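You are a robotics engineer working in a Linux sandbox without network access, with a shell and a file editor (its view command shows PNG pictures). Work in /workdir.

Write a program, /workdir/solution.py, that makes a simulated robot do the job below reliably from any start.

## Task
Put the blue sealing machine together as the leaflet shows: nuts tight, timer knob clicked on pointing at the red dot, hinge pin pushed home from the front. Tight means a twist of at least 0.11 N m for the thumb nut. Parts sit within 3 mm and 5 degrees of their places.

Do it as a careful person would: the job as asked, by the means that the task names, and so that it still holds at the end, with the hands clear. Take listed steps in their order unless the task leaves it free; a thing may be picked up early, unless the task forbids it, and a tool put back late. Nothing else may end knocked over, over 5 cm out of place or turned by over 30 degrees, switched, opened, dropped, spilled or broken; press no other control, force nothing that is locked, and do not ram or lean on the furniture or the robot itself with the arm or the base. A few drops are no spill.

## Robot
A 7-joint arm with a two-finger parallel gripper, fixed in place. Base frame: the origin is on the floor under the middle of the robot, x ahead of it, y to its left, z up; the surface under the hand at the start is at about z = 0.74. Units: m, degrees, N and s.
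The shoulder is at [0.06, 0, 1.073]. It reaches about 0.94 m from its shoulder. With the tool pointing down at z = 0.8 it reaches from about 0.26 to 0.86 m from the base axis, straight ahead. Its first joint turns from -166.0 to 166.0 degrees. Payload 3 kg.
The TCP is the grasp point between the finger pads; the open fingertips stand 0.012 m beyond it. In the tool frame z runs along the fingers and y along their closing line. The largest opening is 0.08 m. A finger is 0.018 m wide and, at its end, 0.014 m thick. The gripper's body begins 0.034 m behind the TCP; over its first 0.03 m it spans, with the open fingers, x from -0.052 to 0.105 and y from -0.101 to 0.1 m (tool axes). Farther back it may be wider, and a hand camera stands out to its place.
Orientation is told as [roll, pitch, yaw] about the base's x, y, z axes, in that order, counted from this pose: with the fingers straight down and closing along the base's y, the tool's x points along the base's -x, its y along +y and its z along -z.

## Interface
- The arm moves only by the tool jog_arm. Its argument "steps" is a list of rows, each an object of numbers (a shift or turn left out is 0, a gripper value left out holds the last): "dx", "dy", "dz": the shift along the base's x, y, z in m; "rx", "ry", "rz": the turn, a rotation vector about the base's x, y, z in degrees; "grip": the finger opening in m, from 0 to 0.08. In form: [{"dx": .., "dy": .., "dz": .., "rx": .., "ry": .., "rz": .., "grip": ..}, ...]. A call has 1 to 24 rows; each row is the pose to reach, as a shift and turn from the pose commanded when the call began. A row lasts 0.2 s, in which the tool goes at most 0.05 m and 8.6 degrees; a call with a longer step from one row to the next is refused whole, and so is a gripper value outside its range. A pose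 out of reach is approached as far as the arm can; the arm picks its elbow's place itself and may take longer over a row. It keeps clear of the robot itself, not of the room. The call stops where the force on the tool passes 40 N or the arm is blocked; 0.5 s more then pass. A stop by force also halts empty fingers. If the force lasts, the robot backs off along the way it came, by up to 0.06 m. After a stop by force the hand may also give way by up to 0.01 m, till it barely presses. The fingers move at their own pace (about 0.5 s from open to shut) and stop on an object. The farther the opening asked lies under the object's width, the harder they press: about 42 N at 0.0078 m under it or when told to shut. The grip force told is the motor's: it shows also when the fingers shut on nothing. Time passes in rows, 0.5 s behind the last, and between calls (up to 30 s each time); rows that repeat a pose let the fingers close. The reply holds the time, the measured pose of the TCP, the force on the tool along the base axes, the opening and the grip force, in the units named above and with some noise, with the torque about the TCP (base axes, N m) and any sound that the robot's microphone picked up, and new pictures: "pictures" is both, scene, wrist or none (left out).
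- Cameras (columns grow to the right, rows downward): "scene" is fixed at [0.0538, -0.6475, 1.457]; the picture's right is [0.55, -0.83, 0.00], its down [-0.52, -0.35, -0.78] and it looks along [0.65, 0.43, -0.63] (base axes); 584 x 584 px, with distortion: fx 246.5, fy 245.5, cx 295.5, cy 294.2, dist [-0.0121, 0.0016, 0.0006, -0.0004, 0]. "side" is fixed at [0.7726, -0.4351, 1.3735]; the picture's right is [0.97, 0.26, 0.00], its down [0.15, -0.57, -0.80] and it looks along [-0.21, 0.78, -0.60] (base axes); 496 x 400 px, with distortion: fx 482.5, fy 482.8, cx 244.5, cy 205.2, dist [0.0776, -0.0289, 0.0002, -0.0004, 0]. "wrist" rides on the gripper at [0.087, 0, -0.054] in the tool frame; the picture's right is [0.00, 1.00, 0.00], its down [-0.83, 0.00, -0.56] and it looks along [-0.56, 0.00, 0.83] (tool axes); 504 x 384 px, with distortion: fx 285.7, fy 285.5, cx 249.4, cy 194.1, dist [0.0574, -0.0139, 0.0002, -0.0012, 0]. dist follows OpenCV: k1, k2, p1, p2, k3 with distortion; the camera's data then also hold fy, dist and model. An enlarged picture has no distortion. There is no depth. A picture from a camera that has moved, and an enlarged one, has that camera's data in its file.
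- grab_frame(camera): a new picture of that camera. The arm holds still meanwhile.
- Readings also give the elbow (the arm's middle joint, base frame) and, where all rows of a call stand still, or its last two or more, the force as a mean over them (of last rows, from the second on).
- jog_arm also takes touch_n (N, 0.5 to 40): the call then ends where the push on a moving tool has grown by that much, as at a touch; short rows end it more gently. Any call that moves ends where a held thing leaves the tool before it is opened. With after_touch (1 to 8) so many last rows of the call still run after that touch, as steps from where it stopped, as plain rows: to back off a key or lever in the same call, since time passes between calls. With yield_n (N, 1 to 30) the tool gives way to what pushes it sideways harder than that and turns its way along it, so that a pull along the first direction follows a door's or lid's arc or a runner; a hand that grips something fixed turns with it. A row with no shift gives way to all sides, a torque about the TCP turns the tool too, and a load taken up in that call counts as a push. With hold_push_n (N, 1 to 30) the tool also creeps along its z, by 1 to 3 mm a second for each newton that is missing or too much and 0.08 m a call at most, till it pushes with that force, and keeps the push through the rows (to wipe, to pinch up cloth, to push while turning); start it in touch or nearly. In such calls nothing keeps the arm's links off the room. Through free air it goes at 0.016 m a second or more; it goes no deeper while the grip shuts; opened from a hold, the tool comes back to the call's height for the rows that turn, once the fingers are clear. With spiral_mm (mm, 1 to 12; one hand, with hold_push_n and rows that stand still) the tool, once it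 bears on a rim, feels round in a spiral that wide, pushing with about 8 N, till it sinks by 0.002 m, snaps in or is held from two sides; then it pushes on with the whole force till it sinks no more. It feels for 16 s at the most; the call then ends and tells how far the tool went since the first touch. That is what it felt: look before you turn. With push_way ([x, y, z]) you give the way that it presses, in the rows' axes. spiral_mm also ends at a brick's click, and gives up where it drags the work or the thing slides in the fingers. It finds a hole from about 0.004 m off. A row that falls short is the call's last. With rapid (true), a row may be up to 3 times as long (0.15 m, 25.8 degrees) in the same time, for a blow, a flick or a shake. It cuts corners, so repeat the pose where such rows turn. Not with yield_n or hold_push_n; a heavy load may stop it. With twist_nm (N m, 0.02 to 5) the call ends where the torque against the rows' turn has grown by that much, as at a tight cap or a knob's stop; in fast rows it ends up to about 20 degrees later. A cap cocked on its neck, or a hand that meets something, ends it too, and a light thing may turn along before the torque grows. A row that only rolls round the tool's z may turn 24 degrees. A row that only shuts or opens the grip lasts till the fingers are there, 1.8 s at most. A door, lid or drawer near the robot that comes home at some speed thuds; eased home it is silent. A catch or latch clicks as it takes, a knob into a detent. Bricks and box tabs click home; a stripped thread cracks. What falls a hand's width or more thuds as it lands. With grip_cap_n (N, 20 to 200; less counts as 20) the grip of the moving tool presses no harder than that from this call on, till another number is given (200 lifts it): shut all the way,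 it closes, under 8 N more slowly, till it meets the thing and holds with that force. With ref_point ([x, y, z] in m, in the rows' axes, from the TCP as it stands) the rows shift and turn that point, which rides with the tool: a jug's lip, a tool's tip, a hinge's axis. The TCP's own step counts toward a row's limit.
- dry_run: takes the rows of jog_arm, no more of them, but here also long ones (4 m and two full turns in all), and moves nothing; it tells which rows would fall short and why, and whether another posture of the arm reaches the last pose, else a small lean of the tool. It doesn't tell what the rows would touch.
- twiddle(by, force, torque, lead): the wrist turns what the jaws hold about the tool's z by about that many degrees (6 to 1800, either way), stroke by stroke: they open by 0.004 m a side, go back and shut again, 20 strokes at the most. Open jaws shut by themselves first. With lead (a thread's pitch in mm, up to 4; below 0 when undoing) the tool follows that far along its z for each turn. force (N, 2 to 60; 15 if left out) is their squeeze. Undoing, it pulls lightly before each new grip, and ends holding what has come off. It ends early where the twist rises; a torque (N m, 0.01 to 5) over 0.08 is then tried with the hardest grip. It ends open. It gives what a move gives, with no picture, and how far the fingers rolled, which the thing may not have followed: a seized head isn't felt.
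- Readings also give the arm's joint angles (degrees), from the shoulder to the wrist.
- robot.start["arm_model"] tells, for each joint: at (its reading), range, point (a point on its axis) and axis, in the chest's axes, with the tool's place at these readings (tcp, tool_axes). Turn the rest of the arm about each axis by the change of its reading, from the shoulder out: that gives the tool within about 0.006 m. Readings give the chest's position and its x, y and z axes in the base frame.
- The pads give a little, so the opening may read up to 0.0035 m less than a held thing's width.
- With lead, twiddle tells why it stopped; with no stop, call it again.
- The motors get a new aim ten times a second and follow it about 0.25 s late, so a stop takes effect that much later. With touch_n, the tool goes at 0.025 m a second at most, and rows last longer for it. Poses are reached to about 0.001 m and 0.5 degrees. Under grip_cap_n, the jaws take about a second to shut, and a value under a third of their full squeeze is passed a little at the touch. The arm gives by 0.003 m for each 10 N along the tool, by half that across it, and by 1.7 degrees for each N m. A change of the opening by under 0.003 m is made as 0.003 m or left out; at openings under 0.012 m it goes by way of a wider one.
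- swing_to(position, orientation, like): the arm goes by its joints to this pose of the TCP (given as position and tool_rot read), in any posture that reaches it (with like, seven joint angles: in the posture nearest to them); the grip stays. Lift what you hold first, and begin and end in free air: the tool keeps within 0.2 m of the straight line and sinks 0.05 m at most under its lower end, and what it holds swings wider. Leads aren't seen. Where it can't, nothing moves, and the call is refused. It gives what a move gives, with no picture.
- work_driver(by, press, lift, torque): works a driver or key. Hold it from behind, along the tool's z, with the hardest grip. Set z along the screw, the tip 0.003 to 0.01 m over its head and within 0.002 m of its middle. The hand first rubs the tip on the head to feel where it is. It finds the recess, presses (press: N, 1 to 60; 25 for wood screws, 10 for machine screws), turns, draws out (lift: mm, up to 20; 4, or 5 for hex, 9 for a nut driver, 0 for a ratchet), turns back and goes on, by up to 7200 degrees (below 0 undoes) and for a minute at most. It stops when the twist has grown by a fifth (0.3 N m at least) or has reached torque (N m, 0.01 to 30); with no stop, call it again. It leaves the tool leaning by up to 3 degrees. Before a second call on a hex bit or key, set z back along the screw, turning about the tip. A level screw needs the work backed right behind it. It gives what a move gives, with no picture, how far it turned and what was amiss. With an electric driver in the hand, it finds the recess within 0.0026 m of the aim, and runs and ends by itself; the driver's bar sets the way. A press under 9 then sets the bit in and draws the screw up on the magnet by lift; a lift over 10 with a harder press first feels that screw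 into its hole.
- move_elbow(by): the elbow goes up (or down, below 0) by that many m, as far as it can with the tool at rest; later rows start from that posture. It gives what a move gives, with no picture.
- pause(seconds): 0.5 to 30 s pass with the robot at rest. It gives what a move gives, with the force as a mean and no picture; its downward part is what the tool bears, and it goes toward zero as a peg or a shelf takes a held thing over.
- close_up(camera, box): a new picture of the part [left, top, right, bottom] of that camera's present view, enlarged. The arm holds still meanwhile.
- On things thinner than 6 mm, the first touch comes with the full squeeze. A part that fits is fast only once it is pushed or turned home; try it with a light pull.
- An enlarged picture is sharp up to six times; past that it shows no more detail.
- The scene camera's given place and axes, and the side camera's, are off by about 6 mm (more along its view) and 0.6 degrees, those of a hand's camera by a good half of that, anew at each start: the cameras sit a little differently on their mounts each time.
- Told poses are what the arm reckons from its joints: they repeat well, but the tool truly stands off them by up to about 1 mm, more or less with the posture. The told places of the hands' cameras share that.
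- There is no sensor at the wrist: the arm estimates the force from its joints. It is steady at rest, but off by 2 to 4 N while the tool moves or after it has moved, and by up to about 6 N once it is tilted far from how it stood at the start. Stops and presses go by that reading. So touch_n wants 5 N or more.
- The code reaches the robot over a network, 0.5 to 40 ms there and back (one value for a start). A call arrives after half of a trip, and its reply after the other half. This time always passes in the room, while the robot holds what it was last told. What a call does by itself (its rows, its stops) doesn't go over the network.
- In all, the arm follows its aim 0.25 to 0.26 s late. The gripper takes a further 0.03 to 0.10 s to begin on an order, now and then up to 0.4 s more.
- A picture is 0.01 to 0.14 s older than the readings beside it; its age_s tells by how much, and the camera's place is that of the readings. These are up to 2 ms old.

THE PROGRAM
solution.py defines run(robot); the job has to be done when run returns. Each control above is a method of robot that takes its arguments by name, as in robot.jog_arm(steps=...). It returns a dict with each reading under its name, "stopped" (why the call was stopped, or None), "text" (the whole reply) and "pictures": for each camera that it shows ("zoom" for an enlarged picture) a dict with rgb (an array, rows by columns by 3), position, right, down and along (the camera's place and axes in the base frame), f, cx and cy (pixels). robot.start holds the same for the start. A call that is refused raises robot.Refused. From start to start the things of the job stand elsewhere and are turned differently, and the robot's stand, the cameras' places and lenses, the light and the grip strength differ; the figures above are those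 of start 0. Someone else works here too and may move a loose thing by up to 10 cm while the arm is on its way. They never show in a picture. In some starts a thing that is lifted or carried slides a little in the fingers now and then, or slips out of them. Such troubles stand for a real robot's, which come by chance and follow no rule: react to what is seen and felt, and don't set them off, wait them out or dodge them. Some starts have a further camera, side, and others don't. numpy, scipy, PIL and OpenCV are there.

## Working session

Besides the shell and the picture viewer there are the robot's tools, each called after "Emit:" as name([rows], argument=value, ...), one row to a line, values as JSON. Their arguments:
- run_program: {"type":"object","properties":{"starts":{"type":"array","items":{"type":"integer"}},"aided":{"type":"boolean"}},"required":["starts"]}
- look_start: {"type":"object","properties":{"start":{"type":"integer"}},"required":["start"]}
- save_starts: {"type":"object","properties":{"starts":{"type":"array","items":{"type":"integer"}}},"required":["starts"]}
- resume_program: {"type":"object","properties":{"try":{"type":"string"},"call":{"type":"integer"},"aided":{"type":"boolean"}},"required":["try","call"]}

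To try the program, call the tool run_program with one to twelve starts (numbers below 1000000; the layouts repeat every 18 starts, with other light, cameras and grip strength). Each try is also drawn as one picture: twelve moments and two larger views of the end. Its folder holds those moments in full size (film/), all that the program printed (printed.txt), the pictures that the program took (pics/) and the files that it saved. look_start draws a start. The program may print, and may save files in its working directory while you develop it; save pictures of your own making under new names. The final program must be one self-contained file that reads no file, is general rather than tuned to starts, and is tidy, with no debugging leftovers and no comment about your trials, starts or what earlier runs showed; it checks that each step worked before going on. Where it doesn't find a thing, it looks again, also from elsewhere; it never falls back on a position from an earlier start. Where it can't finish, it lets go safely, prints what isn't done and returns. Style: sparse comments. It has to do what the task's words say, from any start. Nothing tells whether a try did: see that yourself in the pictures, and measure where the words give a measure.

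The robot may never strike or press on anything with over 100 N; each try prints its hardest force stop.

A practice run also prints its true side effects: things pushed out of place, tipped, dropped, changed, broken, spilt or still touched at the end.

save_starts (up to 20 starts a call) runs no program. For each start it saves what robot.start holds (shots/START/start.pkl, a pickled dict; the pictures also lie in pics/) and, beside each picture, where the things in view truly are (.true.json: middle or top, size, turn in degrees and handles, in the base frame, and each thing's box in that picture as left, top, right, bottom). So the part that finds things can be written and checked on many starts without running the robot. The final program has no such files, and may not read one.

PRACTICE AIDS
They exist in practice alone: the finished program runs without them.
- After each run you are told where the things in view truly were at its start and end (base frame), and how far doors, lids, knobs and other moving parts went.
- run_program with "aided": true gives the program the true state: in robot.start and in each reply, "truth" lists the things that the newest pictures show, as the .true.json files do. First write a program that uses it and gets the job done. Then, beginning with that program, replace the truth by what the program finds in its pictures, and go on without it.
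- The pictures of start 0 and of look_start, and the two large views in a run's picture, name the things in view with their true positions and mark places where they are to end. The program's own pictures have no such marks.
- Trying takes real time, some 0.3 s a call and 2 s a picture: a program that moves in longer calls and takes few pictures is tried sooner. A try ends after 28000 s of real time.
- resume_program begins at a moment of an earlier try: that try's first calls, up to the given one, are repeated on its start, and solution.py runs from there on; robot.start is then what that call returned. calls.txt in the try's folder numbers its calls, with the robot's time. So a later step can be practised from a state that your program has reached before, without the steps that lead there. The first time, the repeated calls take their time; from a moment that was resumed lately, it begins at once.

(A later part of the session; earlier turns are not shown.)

View /workdir/pics/m.png

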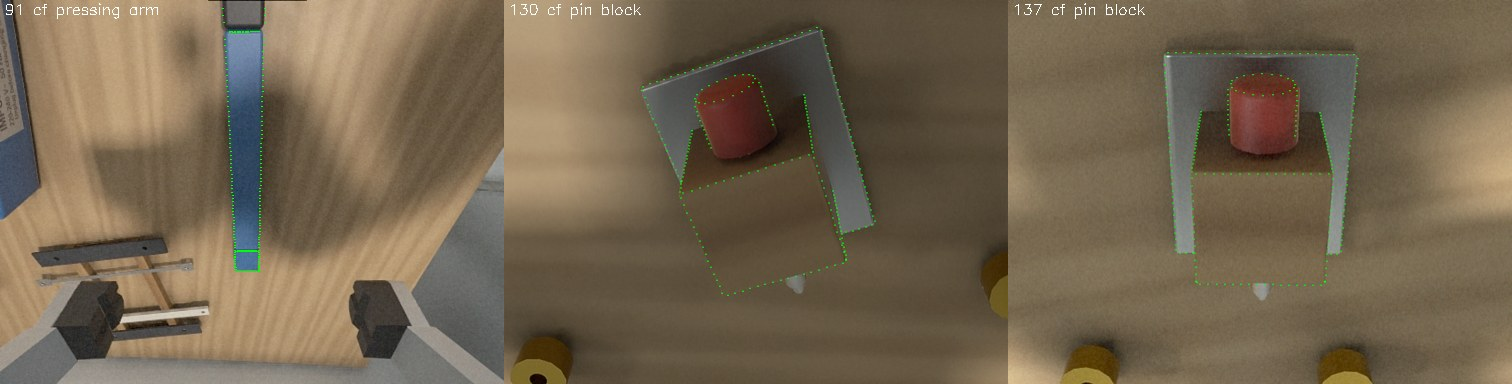

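```bash
cd /workdir; wc -l src/*.py; cat src/a_geom.py src/b_parts.py
```

```text
  200 src/a_geom.py
  187 src/b_parts.py
  146 src/c_view.py
  199 src/d_find.py
  162 src/e_arm.py
  181 src/f_bench.py
  358 src/g_handle.py
  281 src/h_job.py
 1714 total
"""Assembles the blue sealing machine. Lengths are in mm and angles in degrees throughout."""
import re
from collections import namedtuple
from copy import copy
from functools import cached_property, lru_cache
from itertools import islice, product

import cv2
import numpy as np
from scipy.optimize import least_squares
from scipy.spatial.transform import Rotation

TIP = 10.6  # how far the fingertips stand beyond the grasp point
TABLE = 740.0


# ---------------------------------------------------------------- poses

def pose(x=0.0, y=0.0, z=0.0, yaw=0.0, pitch=0.0, roll=0.0):
    T = np.eye(4)
    T[:3, :3] = Rotation.from_euler("xyz", [roll, pitch, yaw], degrees=True).as_matrix()
    T[:3, 3] = x, y, z
    return T


def nudge(six):
    T = np.eye(4)
    T[:3, :3] = cv2.Rodrigues(np.radians(np.asarray(six[3:], float)))[0]
    T[:3, 3] = six[:3]
    return T


def displaced(T, six):
    """T shifted along, and turned in place about, the outer frame's axes."""
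    moved = nudge(six) @ T
    moved[:3, 3] = T[:3, 3] + six[:3]
    return moved


def inv(T):
    return np.linalg.inv(T)


def apply(T, points):
    return np.asarray(points, float) @ T[:3, :3].T + T[:3, 3]


def unit(v):
    v = np.asarray(v, float)
    return v / (np.linalg.norm(v, axis=-1, keepdims=True) + 1e-12)


def wrap(angle):
    return (angle + 180.0) % 360.0 - 180.0


def heading(v):
    return float(np.degrees(np.arctan2(v[1], v[0])))


def yaw_of(T):
    return heading([T[0, 0] + T[1, 1], T[1, 0] - T[0, 1]] if T[2, 2] > -0.7 else T[:, 0])


def tilt_of(T):
    return float(np.degrees(np.arccos(np.clip(T[2, 2], -1, 1))))


def turn_between(A, B):
    return Rotation.from_matrix(B[:3, :3] @ A[:3, :3].T).as_rotvec(degrees=True)


def gap(A, B):
    return float(np.linalg.norm(A[:3, 3] - B[:3, 3])), float(np.linalg.norm(turn_between(A, B)))


def rotation_of(T):
    return pose(*-T[:3, 3]) @ T


def untwisted(T, like):
    """T, turned about its own z to come nearest to another pose."""
    return T @ pose(yaw=yaw_of(inv(T) @ like))


def raised(T, height):
    return pose(z=height) @ T


# ---------------------------------------------------------------- shapes

class Shape:
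    """Edge samples to look for, and convex solids that hide them."""

    def __init__(self, step=2.5):
        self.step = step
        self.points, self.tangents, self.radii = np.zeros((0, 3)), np.zeros((0, 3)), np.zeros(0)
        self.solids = []

    def _add(self, points, tangents, radii):
        self.points = np.vstack([self.points, points])
        self.tangents = np.vstack([self.tangents, unit(np.broadcast_to(tangents, points.shape))])
        self.radii = np.r_[self.radii, np.broadcast_to(radii, len(points))]

    def line(self, a, b, radius=0.0, step=None):
        """A sharp edge or, with a radius, both outlines of a rod or rounded edge."""
        a, b = np.array(a, float), np.array(b, float)
        n = max(2, int(np.linalg.norm(b - a) / (step or self.step) + 0.437))
        points = a + np.outer((np.arange(n) + 0.5) / n, b - a)
        for r in (radius, -radius) if radius else (0.0,):
            self._add(points, b - a, r)
        return self

    def outline(self, x0, x1, y0, y1, z, radius=0.0):
        r = radius
        corners = [(x0 + r, y0 + r), (x1 - r, y0 + r), (x1 - r, y1 - r), (x0 + r, y1 - r)]
        for a, b in zip(corners, corners[1:] + corners[:1]):
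            length = np.abs(np.subtract(a, b)).max()
            self.line((*a, z - r), (*b, z - r), r, np.clip(length / 12, 1.0, self.step))
        return self

    def circle(self, centre, radius, axis=2, n=20):
        u, v = np.eye(3)[(axis + 1) % 3], np.eye(3)[(axis + 2) % 3]
        t = np.arange(n)[:, None] * 2 * np.pi / n
        self._add(centre + radius * (np.cos(t) * u + np.sin(t) * v), np.cos(t) * v - np.sin(t) * u, 0.0)
        return self

    def block(self, x0, x1, y0, y1, z0, z1, radius=0.0):
        low = np.array([x0, min(y0, y1), z0]) + radius
        high = np.array([x1, max(y0, y1), z1]) - radius
        normals = np.vstack([np.eye(3), -np.eye(3)])
        if radius:
            t = np.arange(16) * np.pi / 8
            fan = np.c_[np.cos(t), np.sin(t), 0 * t]
            normals = np.vstack([np.roll(fan, k, axis=1) for k in range(3)])
        self.solids.append((normals, np.maximum(normals * low, normals * high).sum(1) + radius))
        return self

    def box(self, x0, x1, y0, y1, z0, z1, posts=False):
        self.block(x0, x1, y0, y1, z0, z1).outline(x0, x1, y0, y1, z1)
        for x in (x0, x1) if posts else ():
            self.line((x, y0, z0), (x, y0, z1)).line((x, y1, z0), (x, y1, z1))
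        return self

    def rod(self, start, length, radius, axis=2, step=1.2):
        w, u, v = (np.eye(3)[(axis + k) % 3] for k in range(3))
        t = np.arange(16)[:, None] * np.pi / 8
        normals = np.vstack([np.cos(t) * u + np.sin(t) * v, w, -w])
        self.solids.append((normals, normals @ start + np.r_[np.full(16, radius * 0.98), length, 0]))
        return self.line(start, start + w * length, radius, step)

    def hides(self, T, eye, points, margin):
        back = inv(T)
        eye, points = apply(back, eye), apply(back, points)
        hidden = np.zeros(len(points), bool)
        for normals, offsets in self.solids:
            room = offsets + margin - normals @ eye
            rate = (points - eye) @ normals.T
            t = room / np.where(np.abs(rate) < 1e-9, 1e-9, rate)
            enter = np.where(rate <= -1e-9, t, 0).max(1).clip(0, None)
            leave = np.where(rate > -1e-9, t, 1).min(1).clip(None, 1)
            hidden |= enter < leave
        return hidden


def finger_edges(opening):
    shape = Shape(0.7)
    for side in (-1, 1):
        inner, pad, back = (side * (opening / 2 + y) for y in (1, 9.5, 14.2))
        shape.line((-9.4, inner, -8.26), (-9.4, pad + side, -8.26)).line((-9.4, pad, -8), (-9.4, pad, 5))
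        shape.line((-9.4, back, -8), (-9.4, back + 0.2 * side, 5))
    return shape


def skin(x0, x1, y0, y1, z0, z1, step, margin):
    """Points on a box, each with the room that it needs."""
    axes = [np.linspace(a, b, int(abs(b - a) / step) + 2) for a, b in ((x0, x1), (y0, y1))]
    return np.array([(x, y, z, margin) for x in axes[0] for y in axes[1] for z in (z0, z1)])


@lru_cache
def hand_skin(opening):
    boxes = [skin(-22, 22, -102, 102, 34, 65, 12, 4), skin(-31, 31, -104, 104, 65, 100, 30, 4),
             skin(22, 52, -25, 25, 40, 100, 14, 4), skin(-116, -75, -14, 14, 46, 88, 14, 4),
             skin(-55, 55, -90, 55, 105, 260, 40, 4)]
    for side in (-1, 1):
        inner = side * opening / 2
        boxes += [skin(-9.6, 9.6, inner, inner + 14.3 * side, -TIP, 9, 3.5, 0.2),
                  skin(-11, 11, inner + 8 * side, inner + 26 * side, 11, 37, 7, 1)]
    return np.vstack(boxes)


def finger_shape(opening):
    shape = Shape()
    for side in (-1, 1):
        inner = side * opening / 2
        shape.block(-9.5, 9.5, inner, inner + side * 14, -12, 9)
        shape.block(-11, 11, inner + side * 8, inner + side * 21, 6, 20)
        shape.block(-12, 12, inner + side * 10, inner + side * 30, 18, 50)
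    return shape


# ---------------------------------------------------------------- the parts

def along(x0, x1, ys, z, n):
    return np.array([(x, y, z) for x in np.linspace(x0, x1, n) for y in ys])


def ring(radius, z, n=8):
    t = np.arange(n) * 2 * np.pi / n
    return np.c_[radius * np.cos(t), radius * np.sin(t), np.full(n, float(z))]


class Kind:
    """What a sort of thing looks like.

    seed is a colour, a point that shows it and a radius beyond which that colour mostly ends;
    probes are colours ("-" for any other) with points that show them; fold is the turn that
    changes nothing; grain is the search step in place and turn; lies are its resting poses.
    """

    def __init__(self, name, shape, seed, probes, fold, grain, lies):
        self.name, self.shape, self.seed, self.probes = name, shape, seed, probes
        self.fold, self.grain, self.lies = fold, grain, lies
        self.middle = (shape.points.min(0) + shape.points.max(0)) / 2
        self.size = np.ptp(shape.points, axis=0).max()


class Thing:
    def __init__(self, kind, T, merit=1.0):
        self.kind, self.pose, self.merit = kind, T, merit
        self.fitted = self.studied = False

    @property
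    def middle(self):
        return apply(self.pose, self.kind.middle)

    @property
    def body(self):
        return self.kind.shape, self.pose


BED, RAILS = 58.2, 12.0
STUDS = [(55, 25.5), (-55, -25.5), (-55, 25.5), (55, -25.5)]


def make_base():
    """Origin on the middle of the bed, x toward the knob, the front at -y."""
    s = Shape(4).block(-170.2, 129.8, -42.5, 42.5, -BED, -0.2, 4).outline(-170.2, 129.8, -42.5, 42.5, -0.2, 4)
    for k in (-1, 1):
        s.line((104 * k, -19.5, 0), (104 * k, 19.5, 0), step=2).line((-80, 37.7 * k, 0.35), (80, 37.7 * k, 0.35))
        s.rod((95 * k, 0, 1), 7, 2).circle((95 * k, 0, 13.9), 0.77, n=6)
        for j in (-1, 1):
            s.line((81 * k, 19.5 * j, 0), (104 * k, 19.5 * j, 0))
            s.line((80.25 * k, 20.4 * j, 0.35), (80.25 * k, 37.7 * j, 0.35), step=2)
        s.box(-161.8, -128.3, 14.7 * k, 20.55 * k, 0, 38.9, posts=True)
        s.circle((-145, 14.7 * k, 28), 3.7, 1, 12).circle((-145, 20.55 * k, 28), 3.7, 1, 12)
    for x, y in STUDS:
        s.rod((x, y, 2), 11, 2.52)
    s.box(-131.7, -128, -14.7, 14.7, 0, 17.25).box(-162.2, -154.8, -14.7, 14.7, 0, 17.25)
    s.circle((96.5, -29, 0), 2.2, n=14).rod((111, -29, 0), 6, 2.95).circle((111, -29, 10.3), 1.76, n=10)
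    probes = [("blue", along(-120, 118, (-25, 0, 25), 0, 2)), ("blue", along(-163, -95, (-30, 0, 30), 0, 4)),
              ("-blue", along(-74, 74, (-31, 0, 31), 0, 4)), ("dark", along(-72, 72, (-32, 32), 0, 2)),
              ("-blue", along(-150, 110, (-58, 58), 0, 5))]
    return Kind("base", s, ("dark", (0, -29, 0), None), probes, 360, (5, 3), [pose(z=BED)])


def strip(length, width, height, holes, bore):
    s = Shape(4).box(-length, length, -width, width, 0, height).outline(-length, length, -width, width, 0)
    return s.circle((holes, 0, height), bore).circle((-holes, 0, height), bore)


def make_bar():
    probes = [("pale", along(-86, 86, (0,), 5, 4)), ("pale", along(-100, 100, (-4.5, 4.5), 4, 9)),
              ("-pale", along(-90, 90, (-14, 14), 3, 6)), ("-pale", along(-111, 111, (0,), 3, 2))]
    return Kind("insulating bar", strip(103, 7, 5, 95, 2.6), ("pale", (0, 0, 5), 20), probes, 180, (3, 2),
                [pose(), pose(z=7, roll=90)])


def make_wire():
    s = Shape(4).box(-103, -87.3, -5.9, 5.9, 0, 1.8).box(87.3, 103, -5.9, 5.9, 0, 1.8)
    s.box(-87.3, 87.3, -2.45, 2.45, 0, 1.2).circle((95, 0, 1.8), 2.7).circle((-95, 0, 1.8), 2.7)
    probes = [("grey", along(-89, 89, (0,), 1, 4)), ("grey", along(-80, 80, (0,), 1, 12)),
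              ("grey", along(-95, 95, (-4.2, 4.2), 1.5, 2)), ("-grey", along(-75, 75, (-6,), 1, 8)),
              ("-grey", along(-75, 75, (6,), 1, 8)), ("-grey", along(-109, 109, (0,), 1, 2))]
    return Kind("heating wire", s, ("grey", (0, 0, 1), 10), probes, 180, (2, 1), [pose()])


def make_cover():
    s = Shape(4).box(-80, 80, -9.15, 9.15, 0, 8.8)
    s.box(-80, 80, 9.15, 19.5, 0, 1.1).box(-80, 80, -19.5, -9.15, 0, 1.1)
    probes = [("tan", along(-72, 72, (0,), 8, 4)), ("tan", along(-75, 75, (-15, 0, 15), 2, 9)),
              ("-tan", along(-70, 70, (-26, 26), 1, 6)), ("-tan", along(-89, 89, (-12, 0, 12), 4, 2))]
    return Kind("wire cover", s, ("tan", (0, 0, 8), None), probes, 180, (4, 3), [pose()])


def make_plate():
    probes = [("dark", along(-72, 72, (0,), 3, 4)), ("dark", along(-76, 76, (-8.5, 8.5), 3, 8)),
              ("-dark", along(-70, 70, (-18, 18), 2, 6)), ("-dark", along(-87, 87, (-6, 6), 2, 2))]
    return Kind("clamp plate", strip(80, 12, 3, 55, 3.2), ("dark", (0, 0, 3), 30), probes, 180, (3, 3), [pose()])


def make_nut():
    s = Shape().rod((0, 0, 4), 11, 8.82).rod((0, 0, 0), 4, 5.9)
    s.circle((0, 0, 15), 8.82, n=36).circle((0, 0, 4), 8.82, n=36).circle((0, 0, 0), 5.9, n=24)
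    s.circle((0, 0, 15), 2.8).circle((0, 0, 0), 2.8)
    probes = [("brass", ring(6.3, 14)), ("brass", ring(6, 6)), ("-brass", ring(16, 8))]
    return Kind("thumb nut", s, ("brass", (5.5, 0, 13), 22), probes, 0, (1.5, 15),
                [pose(), pose(z=15, roll=180), pose(z=8.7, pitch=90)])


def make_knob():
    """The pointer runs along -x."""
    s = Shape(1).rod((0, 0, 0), 15, 9.45).circle((0, 0, 17), 7.9, n=24)
    s.circle((0, 0, 15), 9.45, n=36).circle((0, 0, 0), 9.45, n=36)
    probes = [("black", ring(6.5, 12)), ("black", ring(6, 5)), ("-black", ring(17, 9))]
    return Kind("timer knob", s, ("black", (0, 0, 4), 22), probes, 0, (1.5, 15),
                [pose(), pose(z=17, roll=180), pose(z=9.45, pitch=90)])


def make_lever():
    """Origin on the hinge axis, x toward the black grip."""
    s = Shape(4).box(-17, 17, -14, 14, -10.5, 10, posts=True).outline(-17, 17, -14, 14, -10.5)
    s.circle((0, -14, 0), 3.5, 1, 12).circle((0, 14, 0), 3.5, 1, 12).block(-10, 10, -10, 10, -20, -10)
    for x0, x1, y, z, r in (17, 235, 13.9, 10, 2.4), (235, 290, 14.4, 10.9, 3.4):
        s.block(x0, x1, -y, y, -z, z, r).outline(x0, x1, -y, y, z, r).outline(x0, x1, -y, y, 2 * r - z, r)
    probes = [("blue", along(0, 220, (0,), 8, 4)), ("dark", along(243, 283, (-6, 6), 8, 3)),
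              ("blue", along(-11, 228, (-9, 9), 8, 8)), ("-blue", along(0, 220, (-26, 26), 4, 6))]
    return Kind("pressing arm", s, ("blue", (136, 0, 8), 40), probes, 360, (4, 2), [pose(z=20)])


def make_pin():
    """Origin under the head, x toward the tip."""
    s = Shape().rod((-13.5, 0, 0), 12, 8, 0, 0.8).rod((0, 0, 0), 39, 3, 0).circle((45.3, 0, 0), 0.9, 0, 6)
    s.circle((-14.4, 0, 0), 7.4, 0, 28).circle((-0.6, 0, 0), 7.4, 0, 28)
    probes = [("red", along(-12, -3, (-5, 0, 5), 3, 3)), ("-red", along(-22, 8, (-14, 14), 0, 3))]
    return Kind("hinge pin", s, ("red", (-7.5, 0, 3), 20), probes, 360, (2, 12), [pose(z=8, pitch=7.5)])


def make_holder(with_pin):
    """The pin's block, in the frame of the pin."""
    s = Shape(2).box(1, 31, -16, 16, -24, 15, posts=True).box(-14.3, 46, -25, 25, -27, -24)
    if with_pin:
        s.rod((-13.5, 0, 0), 12, 8, 0).circle((-14.4, 0, 0), 7.4, 0).rod((31, 0, 0), 8, 3, 0)
    probes = [("red", along(-12, -6, (-4, 0, 4), 5, 2)), ("-red", along(6, 26, (-11, 0, 11), 15, 3)),
              ("-grey", along(6, 26, (-11, 0, 11), 15, 3)), ("grey", along(-10, 42, (-21, 21), -24, 4))]
    return Kind("pin block", s, ("red", (-9, 0, 5), 20), probes, 360, (2, 8), [pose(z=27)])


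def make_leaflet():
    """Origin on the middle of the lower edge, y pointing behind it."""
    top = np.array([0, 151, 265])
    s = Shape(8).line((-211, 0, 1), (211, 0, 1)).line(top - (211, 0, 0), top + (211, 0, 0))
    s.line((-211, 0, 1), top - (211, 0, 0)).line((211, 0, 1), top + (211, 0, 0))
    normals = np.vstack([np.eye(3), -np.eye(3), unit([0, -265, 151])])
    s.solids.append((normals, np.array([211, 190, 265, 211, 0, 0, 0.0])))
    probes = [("pale", along(-202, 202, (8, 14), 19, 2)), ("-grey", along(-224, 224, (0, 8), 10, 2)),
              ("-pale", along(-200, 200, (-14,), 0, 9)), ("pale", along(-200, 200, (143,), 251, 9)),
              ("pale", along(-200, 200, (60,), 105, 9))]
    return Kind("leaflet", s, ("pale", (0, 143, 251), None), probes, 360, (8, 3), [pose()])


BASE, BAR, WIRE, COVER, PLATE = make_base(), make_bar(), make_wire(), make_cover(), make_plate()
NUT, KNOB, LEVER, PIN = make_nut(), make_knob(), make_lever(), make_pin()
HOLDER, EMPTY_HOLDER, LEAFLET = make_holder(True), make_holder(False), make_leaflet()

# width between the pads; height of the fingertips on the part; how far above its seat it may be let go;
# holds as (cost, x on the part, yaw), of which those from MAKESHIFT up only serve to fetch a part nearer.
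Grip = namedtuple("Grip", "width depth drop holds")
MAKESHIFT = 20
AROUND = [(0, 0, yaw) for yaw in range(0, 360, 15)]
ANYWHERE = [(MAKESHIFT + abs(x) / 10, x, yaw) for x in (-69, -60, -22, 0, 22, 60, 69) for yaw in (0, 180)]
END_IN_VIEW = [(0, -22, 0), (0, 22, 180)] + ANYWHERE
CENTRED = [(0, -6, 0), (0, 6, 180), (3, -22, 0), (3, 22, 180)] + ANYWHERE
GRIPS = {
    BAR: Grip(14, -2.5, 6, END_IN_VIEW),
    WIRE: Grip(4.9, -3, 5.5, END_IN_VIEW),
    COVER: Grip(18.3, 2.2, 2, CENTRED),
    PLATE: Grip(24, -1.2, 11, CENTRED),
    NUT: Grip(17.6, 4, 5, AROUND),
    KNOB: Grip(18.9, 6, 1, [(0, 0, yaw) for yaw in np.arange(11.25, 360, 22.5)]),
    LEVER: Grip(27.8, -5, 1, [(0, 163, 180), (3, 97, 0)]
                + [(MAKESHIFT + abs(x - 137) / 8, x, yaw) for x in (100, 137, 175) for yaw in (0, 180)]),
    PIN: Grip(16, -7.5, 0, [(0, -11.8, 0), (0, -11.8, 180)]),
}
GRIPS[HOLDER] = GRIPS[PIN]
PIN_TRAVEL = 50
```

```bash
cd /workdir; cat src/c_view.py src/d_find.py
```

```text
# ---------------------------------------------------------------- pictures and edge fitting

class Camera:
    """What is learnt about a camera: the correction to its told pose, and how it shows the table."""

    def __init__(self):
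        self.mount, self.doubt, self.wood = np.zeros(6), 6.0, None


class View:
    def __init__(self, picture, camera, to_hand=None, opening=None):
        self.rgb = np.asarray(picture["rgb"])
        self.height, self.width = self.rgb.shape[:2]
        self.focal = np.array([picture["f"], picture.get("fy") or picture["f"]], float)
        self.centre = np.array([picture["cx"], picture["cy"]], float) - 0.5
        self.dist = np.zeros(5) if picture.get("dist") is None else np.array(picture["dist"], float)
        self.told = np.eye(4)
        axes = np.column_stack([picture["right"], picture["down"], picture["along"]])
        self.told[:3, :3] = Rotation.from_matrix(axes).as_matrix()
        self.told[:3, 3] = np.array(picture["position"]) * 1000
        self.camera, self.hand = camera, None if to_hand is None else self.told @ to_hand
        self.fingers = [] if to_hand is None else [(finger_shape(opening), self.hand)]
        self.tone = np.log(cv2.GaussianBlur(self.rgb.astype(np.float32), (0, 0), 0.7) + 20)

    @property
    def pose(self):
        return self.told @ nudge(self.camera.mount)

    @cached_property
    def colours(self):
        wood = wood_of([self]) if self.camera.wood is None else self.camera.wood
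        return colour_maps(self.rgb, wood, int(36 * self.focal[0] / max(self.told[2, 3] - TABLE - 20, 60)) | 1)

    @cached_property
    def clear(self):
        """Which pixels the fingers leave free."""
        rows, columns = np.mgrid[2:self.height:4, 2:self.width:4]
        rays = (np.c_[columns.ravel(), rows.ravel()] - self.centre) / self.focal
        points = apply(self.pose, 200 * np.c_[rays, np.ones(len(rays))])
        free = np.ones(len(points), np.uint8)
        for shape, T in self.fingers:
            free[shape.hides(T, self.pose[:3, 3], points, 2.0)] = 0
        return cv2.resize(free.reshape(rows.shape), (self.width, self.height), interpolation=cv2.INTER_NEAREST) > 0

    @cached_property
    def edges(self):
        """Thin edge strength for eight directions of the edge's normal."""
        dx, dy = (cv2.Sobel(self.tone, cv2.CV_32F, k, 1 - k, scale=1 / 8) for k in (1, 0))
        slopes = np.stack([np.linalg.norm(float(np.cos(t)) * dx + float(np.sin(t)) * dy, axis=2)
                           for t in np.arange(8) * np.pi / 8])
        slopes = np.maximum(slopes - np.roll(slopes, 4, axis=0), 0)
        return np.stack([(s / (cv2.dilate(s, np.ones((3, 3))) + 0.02)) ** 2 for s in slopes])

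    def project(self, points):
        local = apply(inv(self.pose), points)
        depth = np.maximum(local[..., 2], 1.0)
        x, y = (local[..., 0] / depth).clip(-2, 2), (local[..., 1] / depth).clip(-2, 2)
        k1, k2, p1, p2, k3 = self.dist
        r2 = np.minimum(x * x + y * y, 3.0)
        gain = 1 + r2 * (k1 + r2 * (k2 + r2 * k3))
        u = x * gain + 2 * p1 * x * y + p2 * (r2 + 2 * x * x)
        v = y * gain + p1 * (r2 + 2 * y * y) + 2 * p2 * x * y
        return np.stack([u, v], -1) * self.focal + self.centre

    def inside(self, pixels, border=3):
        return ((pixels >= border) & (pixels <= [self.width - 1 - border, self.height - 1 - border])).all(-1)

    def read(self, image, pixels):
        pixels = np.asarray(pixels, np.float32)
        grid = pixels.reshape(len(pixels), -1, 2)
        values = cv2.remap(image, grid, None, cv2.INTER_LINEAR, borderMode=cv2.BORDER_REPLICATE)
        return values.reshape(pixels.shape[:-1] + image.shape[2:])

    def shows(self, points, others=(), margin=1.0):
        eye = self.pose[:3, 3]
        seen = self.inside(self.project(points))
        for shape, T in self.fingers + list(others):
            seen[seen] = ~shape.hides(T, eye, points[seen], margin)
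        return seen

    def edges_of(self, shape, T, others=()):
        """Visible samples in the shape's frame, with their pixels, normals and pixels per mm."""
        eye = self.pose[:3, 3]
        sight = shape.points - apply(inv(T), eye)
        aside = np.cross(shape.tangents, unit(sight))
        local = shape.points + unit(aside) * shape.radii[:, None]
        points = apply(T, local)
        seen = self.shows(points, others) & (np.linalg.norm(aside, axis=1) > 0.2)
        seen[seen] = ~shape.hides(T, eye, points[seen], -0.12)
        pixels = self.project(points[seen])
        along = unit(self.project(apply(T, local[seen] + 0.1 * shape.tangents[seen])) - pixels)
        scale = self.focal[0] / np.linalg.norm(sight[seen], axis=1)
        return local[seen], pixels, along[:, ::-1] * [1, -1], scale

    def match(self, shape, T, reach, others=()):
        """For each visible sample, the likeliest picture edge within `reach` mm."""
        local, pixels, normals, scale = self.edges_of(shape, T, others)
        if not len(local):
            return local, pixels, normals, scale, scale
        span = np.clip(reach * scale, 2.0, 40.0)
        steps = np.arange(-np.ceil(span.max()) - 1.5, np.ceil(span.max()) + 2, 0.5)
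        line = pixels[:, None] + steps[:, None] * normals[:, None]
        aside = normals[:, None, ::-1] * [1, -1]
        profile = sum(self.read(self.tone, line + k * aside) for k in (-1.3, 0, 1.3)) / 3
        light = np.exp(profile)
        slope = np.linalg.norm(light[:, 2:] - light[:, :-2], axis=2)
        contrast = np.linalg.norm(profile[:, 3:-1] - profile[:, 1:-3], axis=2)
        left, mid, right = slope[:, :-2], slope[:, 1:-1], slope[:, 2:]
        offsets = steps[2:-2] + 0.25 * (right - left) / np.maximum(2 * mid - left - right, 1e-6)
        peak = (mid > left) & (mid >= right) & (np.abs(steps[2:-2]) <= span[:, None])
        merit = peak * contrast / (contrast + 0.15) * np.exp(-(steps[2:-2] / span[:, None]) ** 2)
        best = np.arange(len(local)), merit.argmax(1)
        weight = peak[best] * np.clip((contrast[best] - 0.025) / 0.06, 0, 1)
        return local, pixels + (offsets[best] * peak[best])[:, None] * normals, normals, scale, weight


def adjust(sights, sigma, reaches, start=None):
    """Robust least squares over edge matches.

    sights(x) lists (view, shape, pose, others) for parameters x; sigma is the prior on each parameter.
    Returns x, the share of visible samples that lie on an edge (for the worse of the first two
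    parameters) and their number.
    """
    sigma = np.asarray(sigma, float)
    x = np.zeros(len(sigma)) if start is None else start

    def misses(x):
        return np.concatenate([((view.project(apply(T, m[0])) - m[1]) * m[2]).sum(1)
                               for (view, _, T, _), m in zip(sights(x), matches)])

    for reach in reaches:
        matches = [view.match(shape, T, reach, others) for view, shape, T, others in sights(x)]
        scale, weight = (np.concatenate([m[k] for m in matches]) for k in (3, 4))
        if len(weight) < 8:
            return x, 0.0, 0
        origin, base = x.copy(), misses(x)
        J = np.column_stack([(misses(x + 0.01 * e) - base) / 0.01 for e in np.eye(len(x))])
        for shrink in (1.0, 0.7, 0.5, 0.35, 0.25):
            miss = base + J @ (x - origin)
            w = weight / (1 + (miss / np.maximum(0.5, 0.6 * shrink * reach * scale)) ** 2) ** 2 / 4
            x = x - np.linalg.solve(J.T * w @ J + np.diag(sigma ** -2), J.T * w @ miss + x / sigma ** 2)
    good = (np.abs(misses(x)) < np.maximum(0.9, 0.35 * scale)) & (weight > 0.3)
    bearing = (J[:, :2] / scale[:, None]) ** 2 + 0.02
    return x, float((good @ bearing / bearing.sum(0)).min()), int(good.sum())


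# ---------------------------------------------------------------- finding things

def hues(rgb):
    level = np.log(cv2.GaussianBlur(np.asarray(rgb, np.float32), (0, 0), 0.6) + 4)
    return np.dstack([level[..., 0] - level[..., 1], level[..., 1] - level[..., 2], level[..., 1]])


def wood_of(views):
    """The table's colour, against which all others are judged."""
    pixels = np.vstack([hues(view.rgb).reshape(-1, 3)[::7] for view in views])
    wood = pixels[(pixels[:, 0] > 0.08) & (pixels[:, 1] > 0.18)]
    wood = wood if len(wood) else pixels
    return np.r_[np.median(wood[:, :2], axis=0), np.percentile(wood[:, 2], 75)]


def ramp(value, low, high):
    return np.clip((value - low) / (high - low), 0, 1)


def colour_maps(rgb, wood, blot):
    """Black is whatever is much darker than all round it and less than `blot` pixels wide."""
    warm, yellow, light = np.moveaxis(hues(rgb) - np.float32(wood), 2, 0)
    around = cv2.morphologyEx(light, cv2.MORPH_CLOSE, np.ones((blot, blot)))
    grey = ramp(warm + yellow, -0.18, -0.34) * ramp(warm + yellow, -1.05, -0.85) * ramp(warm, 0.2, 0.05)
    blue = ramp(warm + yellow, -0.85, -1.05) * ramp(yellow, -0.45, -0.55)
    return {
        "blue": blue,
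        "grey": grey,
        "pale": grey * ramp(light, -1.1, -0.7),
        "dark": grey * ramp(light, -0.2, -0.55),
        "black": ramp(around - light, 0.3, 0.65) * ramp(light, -0.45, -0.75) * ramp(np.maximum(warm, yellow), 0.2, 0.08) * (1 - blue),
        "tan": ramp(cv2.blur(warm + yellow, (3, 3)), 0.06, 0.17) * ramp(yellow, 0.6, 0.4),
        "brass": ramp(yellow, 0.2, 0.4) * ramp(warm, -0.3, -0.2) * ramp(yellow - warm, 0.15, 0.3),
        "red": ramp(warm - yellow, 0.3, 0.5) * ramp(warm, 0.2, 0.4),
    }


def pick_pixels(image, pixels, *layer):
    height, width = image.shape[-2:]
    rows, columns = (pixels[..., 1] + 0.5).clip(0, height - 1), (pixels[..., 0] + 0.5).clip(0, width - 1)
    return image[(*layer, rows.astype(int), columns.astype(int))]


def tint(view, colour, points):
    """How well the picture shows a colour at these points: 0.5 where it can't tell."""
    pixels = view.project(points)
    value = pick_pixels(view.colours[colour.lstrip("-")], pixels)
    known = view.inside(pixels, 1) & pick_pixels(view.clear, pixels)
    return np.where(known, 1 - value if colour[0] == "-" else value, 0.5)


def colour_merit(view, kind, T, others=()):
    merit = 1.0
    for colour, local in kind.probes:
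        points = apply(T, local)
        seen = view.shows(points, others, -1)
        if colour[0] == "-" or kind is HOLDER:
            seen &= ~kind.shape.hides(T, view.pose[:3, 3], points, -1 if kind is HOLDER else 1)
        merit *= tint(view, colour, points[seen]).mean() if seen.any() else 0.8 if colour[0] == "-" else 0.25
    return merit


def spot(view, kind, lie, around, radius, others, count):
    """Poses near a point, resting as `lie`, whose colours agree best with the picture."""
    colour, anchor, extent = kind.seed
    anchor = apply(lie, anchor)
    grid = np.mgrid[-radius:radius:kind.grain[0], -radius:radius:kind.grain[0]].reshape(2, -1).T
    grid = grid[np.hypot(*grid.T) <= radius] + around[:2]
    seeds = np.c_[grid, np.full(len(grid), anchor[2])]
    seeds = seeds[tint(view, colour, seeds) > 0.5]
    if extent:
        seeds = seeds[tint(view, colour, seeds[:, None] + ring(extent, 0, 12)).mean(1) < 0.62]
    seeds = seeds[view.shows(seeds, others, -2)]
    yaws = np.arange(0, 360 if 5 < tilt_of(lie) < 175 else kind.fold or 1, kind.grain[1])
    turns = Rotation.from_euler("z", yaws[:, None], degrees=True).as_matrix()
    at, turn = (index.ravel() for index in np.indices((len(seeds), len(yaws))))
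    merit = np.ones(len(at))
    for colour, local in kind.probes:
        offsets = (apply(lie, local) - anchor) @ turns.transpose(0, 2, 1)
        merit *= np.concatenate([tint(view, colour, seeds[a, None] + offsets[t]).mean(1)
                                 for a, t in zip(*(np.array_split(i, len(at) // 20000 + 1) for i in (at, turn)))])
        keep = np.argsort(-merit, kind="stable")[:max(3000, len(merit) // 6)]
        keep = keep[merit[keep] > 0.08]
        at, turn, merit = at[keep], turn[keep], merit[keep]
    found = []
    while len(at) and len(found) < count:
        found.append(pose(*seeds[at[0]], yaws[turn[0]]) @ pose(*-anchor) @ lie)
        apart = np.abs(wrap((yaws[turn] - yaws[turn[0]]) * 360 / (kind.fold or 360)))
        keep = (np.linalg.norm(seeds[at] - seeds[at[0]], axis=1) > 10 + kind.size / 20) | (apart > 30)
        at, turn = at[keep], turn[keep]
    return found


def scan(views, shape, place, sigma, others=()):
    """The parameters of place(), within a few sigma, that lay most of a shape's edges on the pictures'."""
    best, sights = np.zeros((1, len(sigma))), []
    for view in views:
        local, pixels, normals, scale = view.edges_of(shape, place(best[0]), others)
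        if len(local) >= 8:
            J = np.stack([view.project(apply(place(0.1 * e), local)) - pixels for e in np.eye(len(sigma))]) / 0.1
            facing = np.round(np.arctan2(normals[:, 1], normals[:, 0]) * 8 / np.pi).astype(int) % 8
            sights.append((view, pixels, J, facing, 0.2 * max(sigma[:2]) * np.median(scale)))
    random = np.random.default_rng(0)
    for spread in (1.0, 0.5, 0.25, 0.1) if sights else ():
        tries = best[:, None] + random.normal(size=(len(best), 3000 // len(best), len(sigma))) * sigma * spread
        tries, merit = np.vstack([best, *tries]), 0
        for view, pixels, J, facing, blur in sights:
            maps = np.stack([cv2.GaussianBlur(layer, (0, 0), max(0.6, spread * blur)) for layer in view.edges])
            merit += pick_pixels(maps, pixels + np.tensordot(tries, J, 1), facing).sum(1)
        best = tries[np.argsort(-merit * (1 - 0.006 * ((tries / sigma) ** 2).sum(1)))[:24]]
    return best[0]


def locate(views, kind, T, sigma, others=(), pivot=None):
    """Fits a pose near T; sigma bounds its shifts and turns about the pivot.

    Returns the pose and the share of the edges in view that were found.
    """
    pivot = pose(*apply(T, kind.middle), yaw_of(T)) if pivot is None else pivot
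    held, sigma = inv(pivot) @ T, np.asarray(sigma, float)

    def place(x):
        return pivot @ nudge(x) @ held

    apart = views[:1] + [view for view in views[1:2] if gap(view.told, views[0].told)[0] > 10]
    start = scan(apart, kind.shape, place, sigma, others)
    x, share, count = adjust(lambda x: [(view, kind.shape, place(x), others) for view in views],
                             sigma, (1.5, 0.8, 0.5), start)
    T = place(x)
    T, likeness = pointed(views, T) if kind is KNOB else (T, bored(views, T) if kind is NUT else 1.0)
    return T, share * likeness * min(1.0, count / 25)


def sharpest(views, face, radius):
    """The view that best shows a round face, if any does."""
    views = [view for view in views if view.shows(apply(face, ring(radius, 0)), margin=-1).all()
             and unit(apply(inv(face), view.pose[:3, 3]))[2] > 0.25]
    return max(views, key=lambda view: view.focal[0] / gap(view.pose, face)[0], default=None)


def bored(views, T):
    """How well the nut's dark bore shows where it should."""
    for face in T @ pose(z=15), T @ pose(roll=180):
        view = sharpest(views, face, 4)
        if view:
            inner, outer = (view.read(view.tone, view.project(apply(face, ring(r, 0, 16)))).mean(1) for r in (1.9, 3.9))
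            return 0.55 + 0.45 * ramp(np.mean(outer > inner + 0.06), 0.6, 0.95)
    return 0.8


def pointed(views, T):
    """The knob's pose, turned to match the bright bar on its top, and how well that bar shows."""
    view = sharpest(views, T @ pose(z=17), 8)
    if not view:
        return T, 0.75
    xs, ys = np.linspace(-6.4, -1.6, 13), np.linspace(-3, 3, 61)
    patch = np.array([[(x, y, 17.2) for y in ys] for x in xs])

    def light(yaw):
        return np.exp(view.read(view.tone, view.project(apply(T @ pose(yaw=yaw), patch)))).mean(2)

    yaw = max(range(0, 360, 5), key=lambda yaw: np.sort(light(yaw)[:, 20:41].mean(1))[:9].mean())
    for _ in range(3):
        shown = light(yaw)
        dark, bright = np.percentile(shown, (25, 90))
        bar = ramp(shown, (2 * dark + bright) / 3, bright + 1) + 1e-6
        yaw += np.degrees(np.arctan(np.polyfit(xs, bar @ ys / bar.sum(1), 1)[0]))
    return T @ pose(yaw=yaw), 0.4 + 0.6 * ramp(shown.max(1).min() / dark, 1.15, 1.5)


def detect(view, kind, lies, around, radius, others=(), count=5):
    """Things of a kind that rest near a point in one of these ways, the likeliest first."""
    things = []
    for lie in lies:
        for T in spot(view, kind, lie, around, radius, others, count):
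            turn = 0.8 * kind.grain[1] if kind.fold or tilt_of(lie) % 180 else 0.01
            doubt = view.camera.doubt
            sigma = [doubt + kind.size / 60, doubt + kind.size / 150, doubt, doubt / 12, doubt / 12, turn]
            T, share = locate([view], kind, T, sigma, others)
            in_view = view.shows(apply(T, kind.shape.points), others).mean()
            things.append(Thing(kind, T, share * np.sqrt(colour_merit(view, kind, T, others) * min(1, in_view + 0.3))))
    return distinct(things)


def squared(kind, T):
    """The most nearly upright of the poses that look the same."""
    centre = pose(*kind.middle)
    rolls = range(0, 360, 1 if kind is PIN else 180 if kind in (BAR, PLATE) else 360)
    return min((T @ centre @ pose(roll=roll) @ inv(centre) for roll in rolls), key=tilt_of)


def distinct(things):
    kept = []
    for thing in sorted(things, key=lambda t: -t.merit):
        if all(np.linalg.norm(thing.middle - other.middle) > 14 + thing.kind.size / 12 for other in kept):
            kept.append(thing)
    return kept
```

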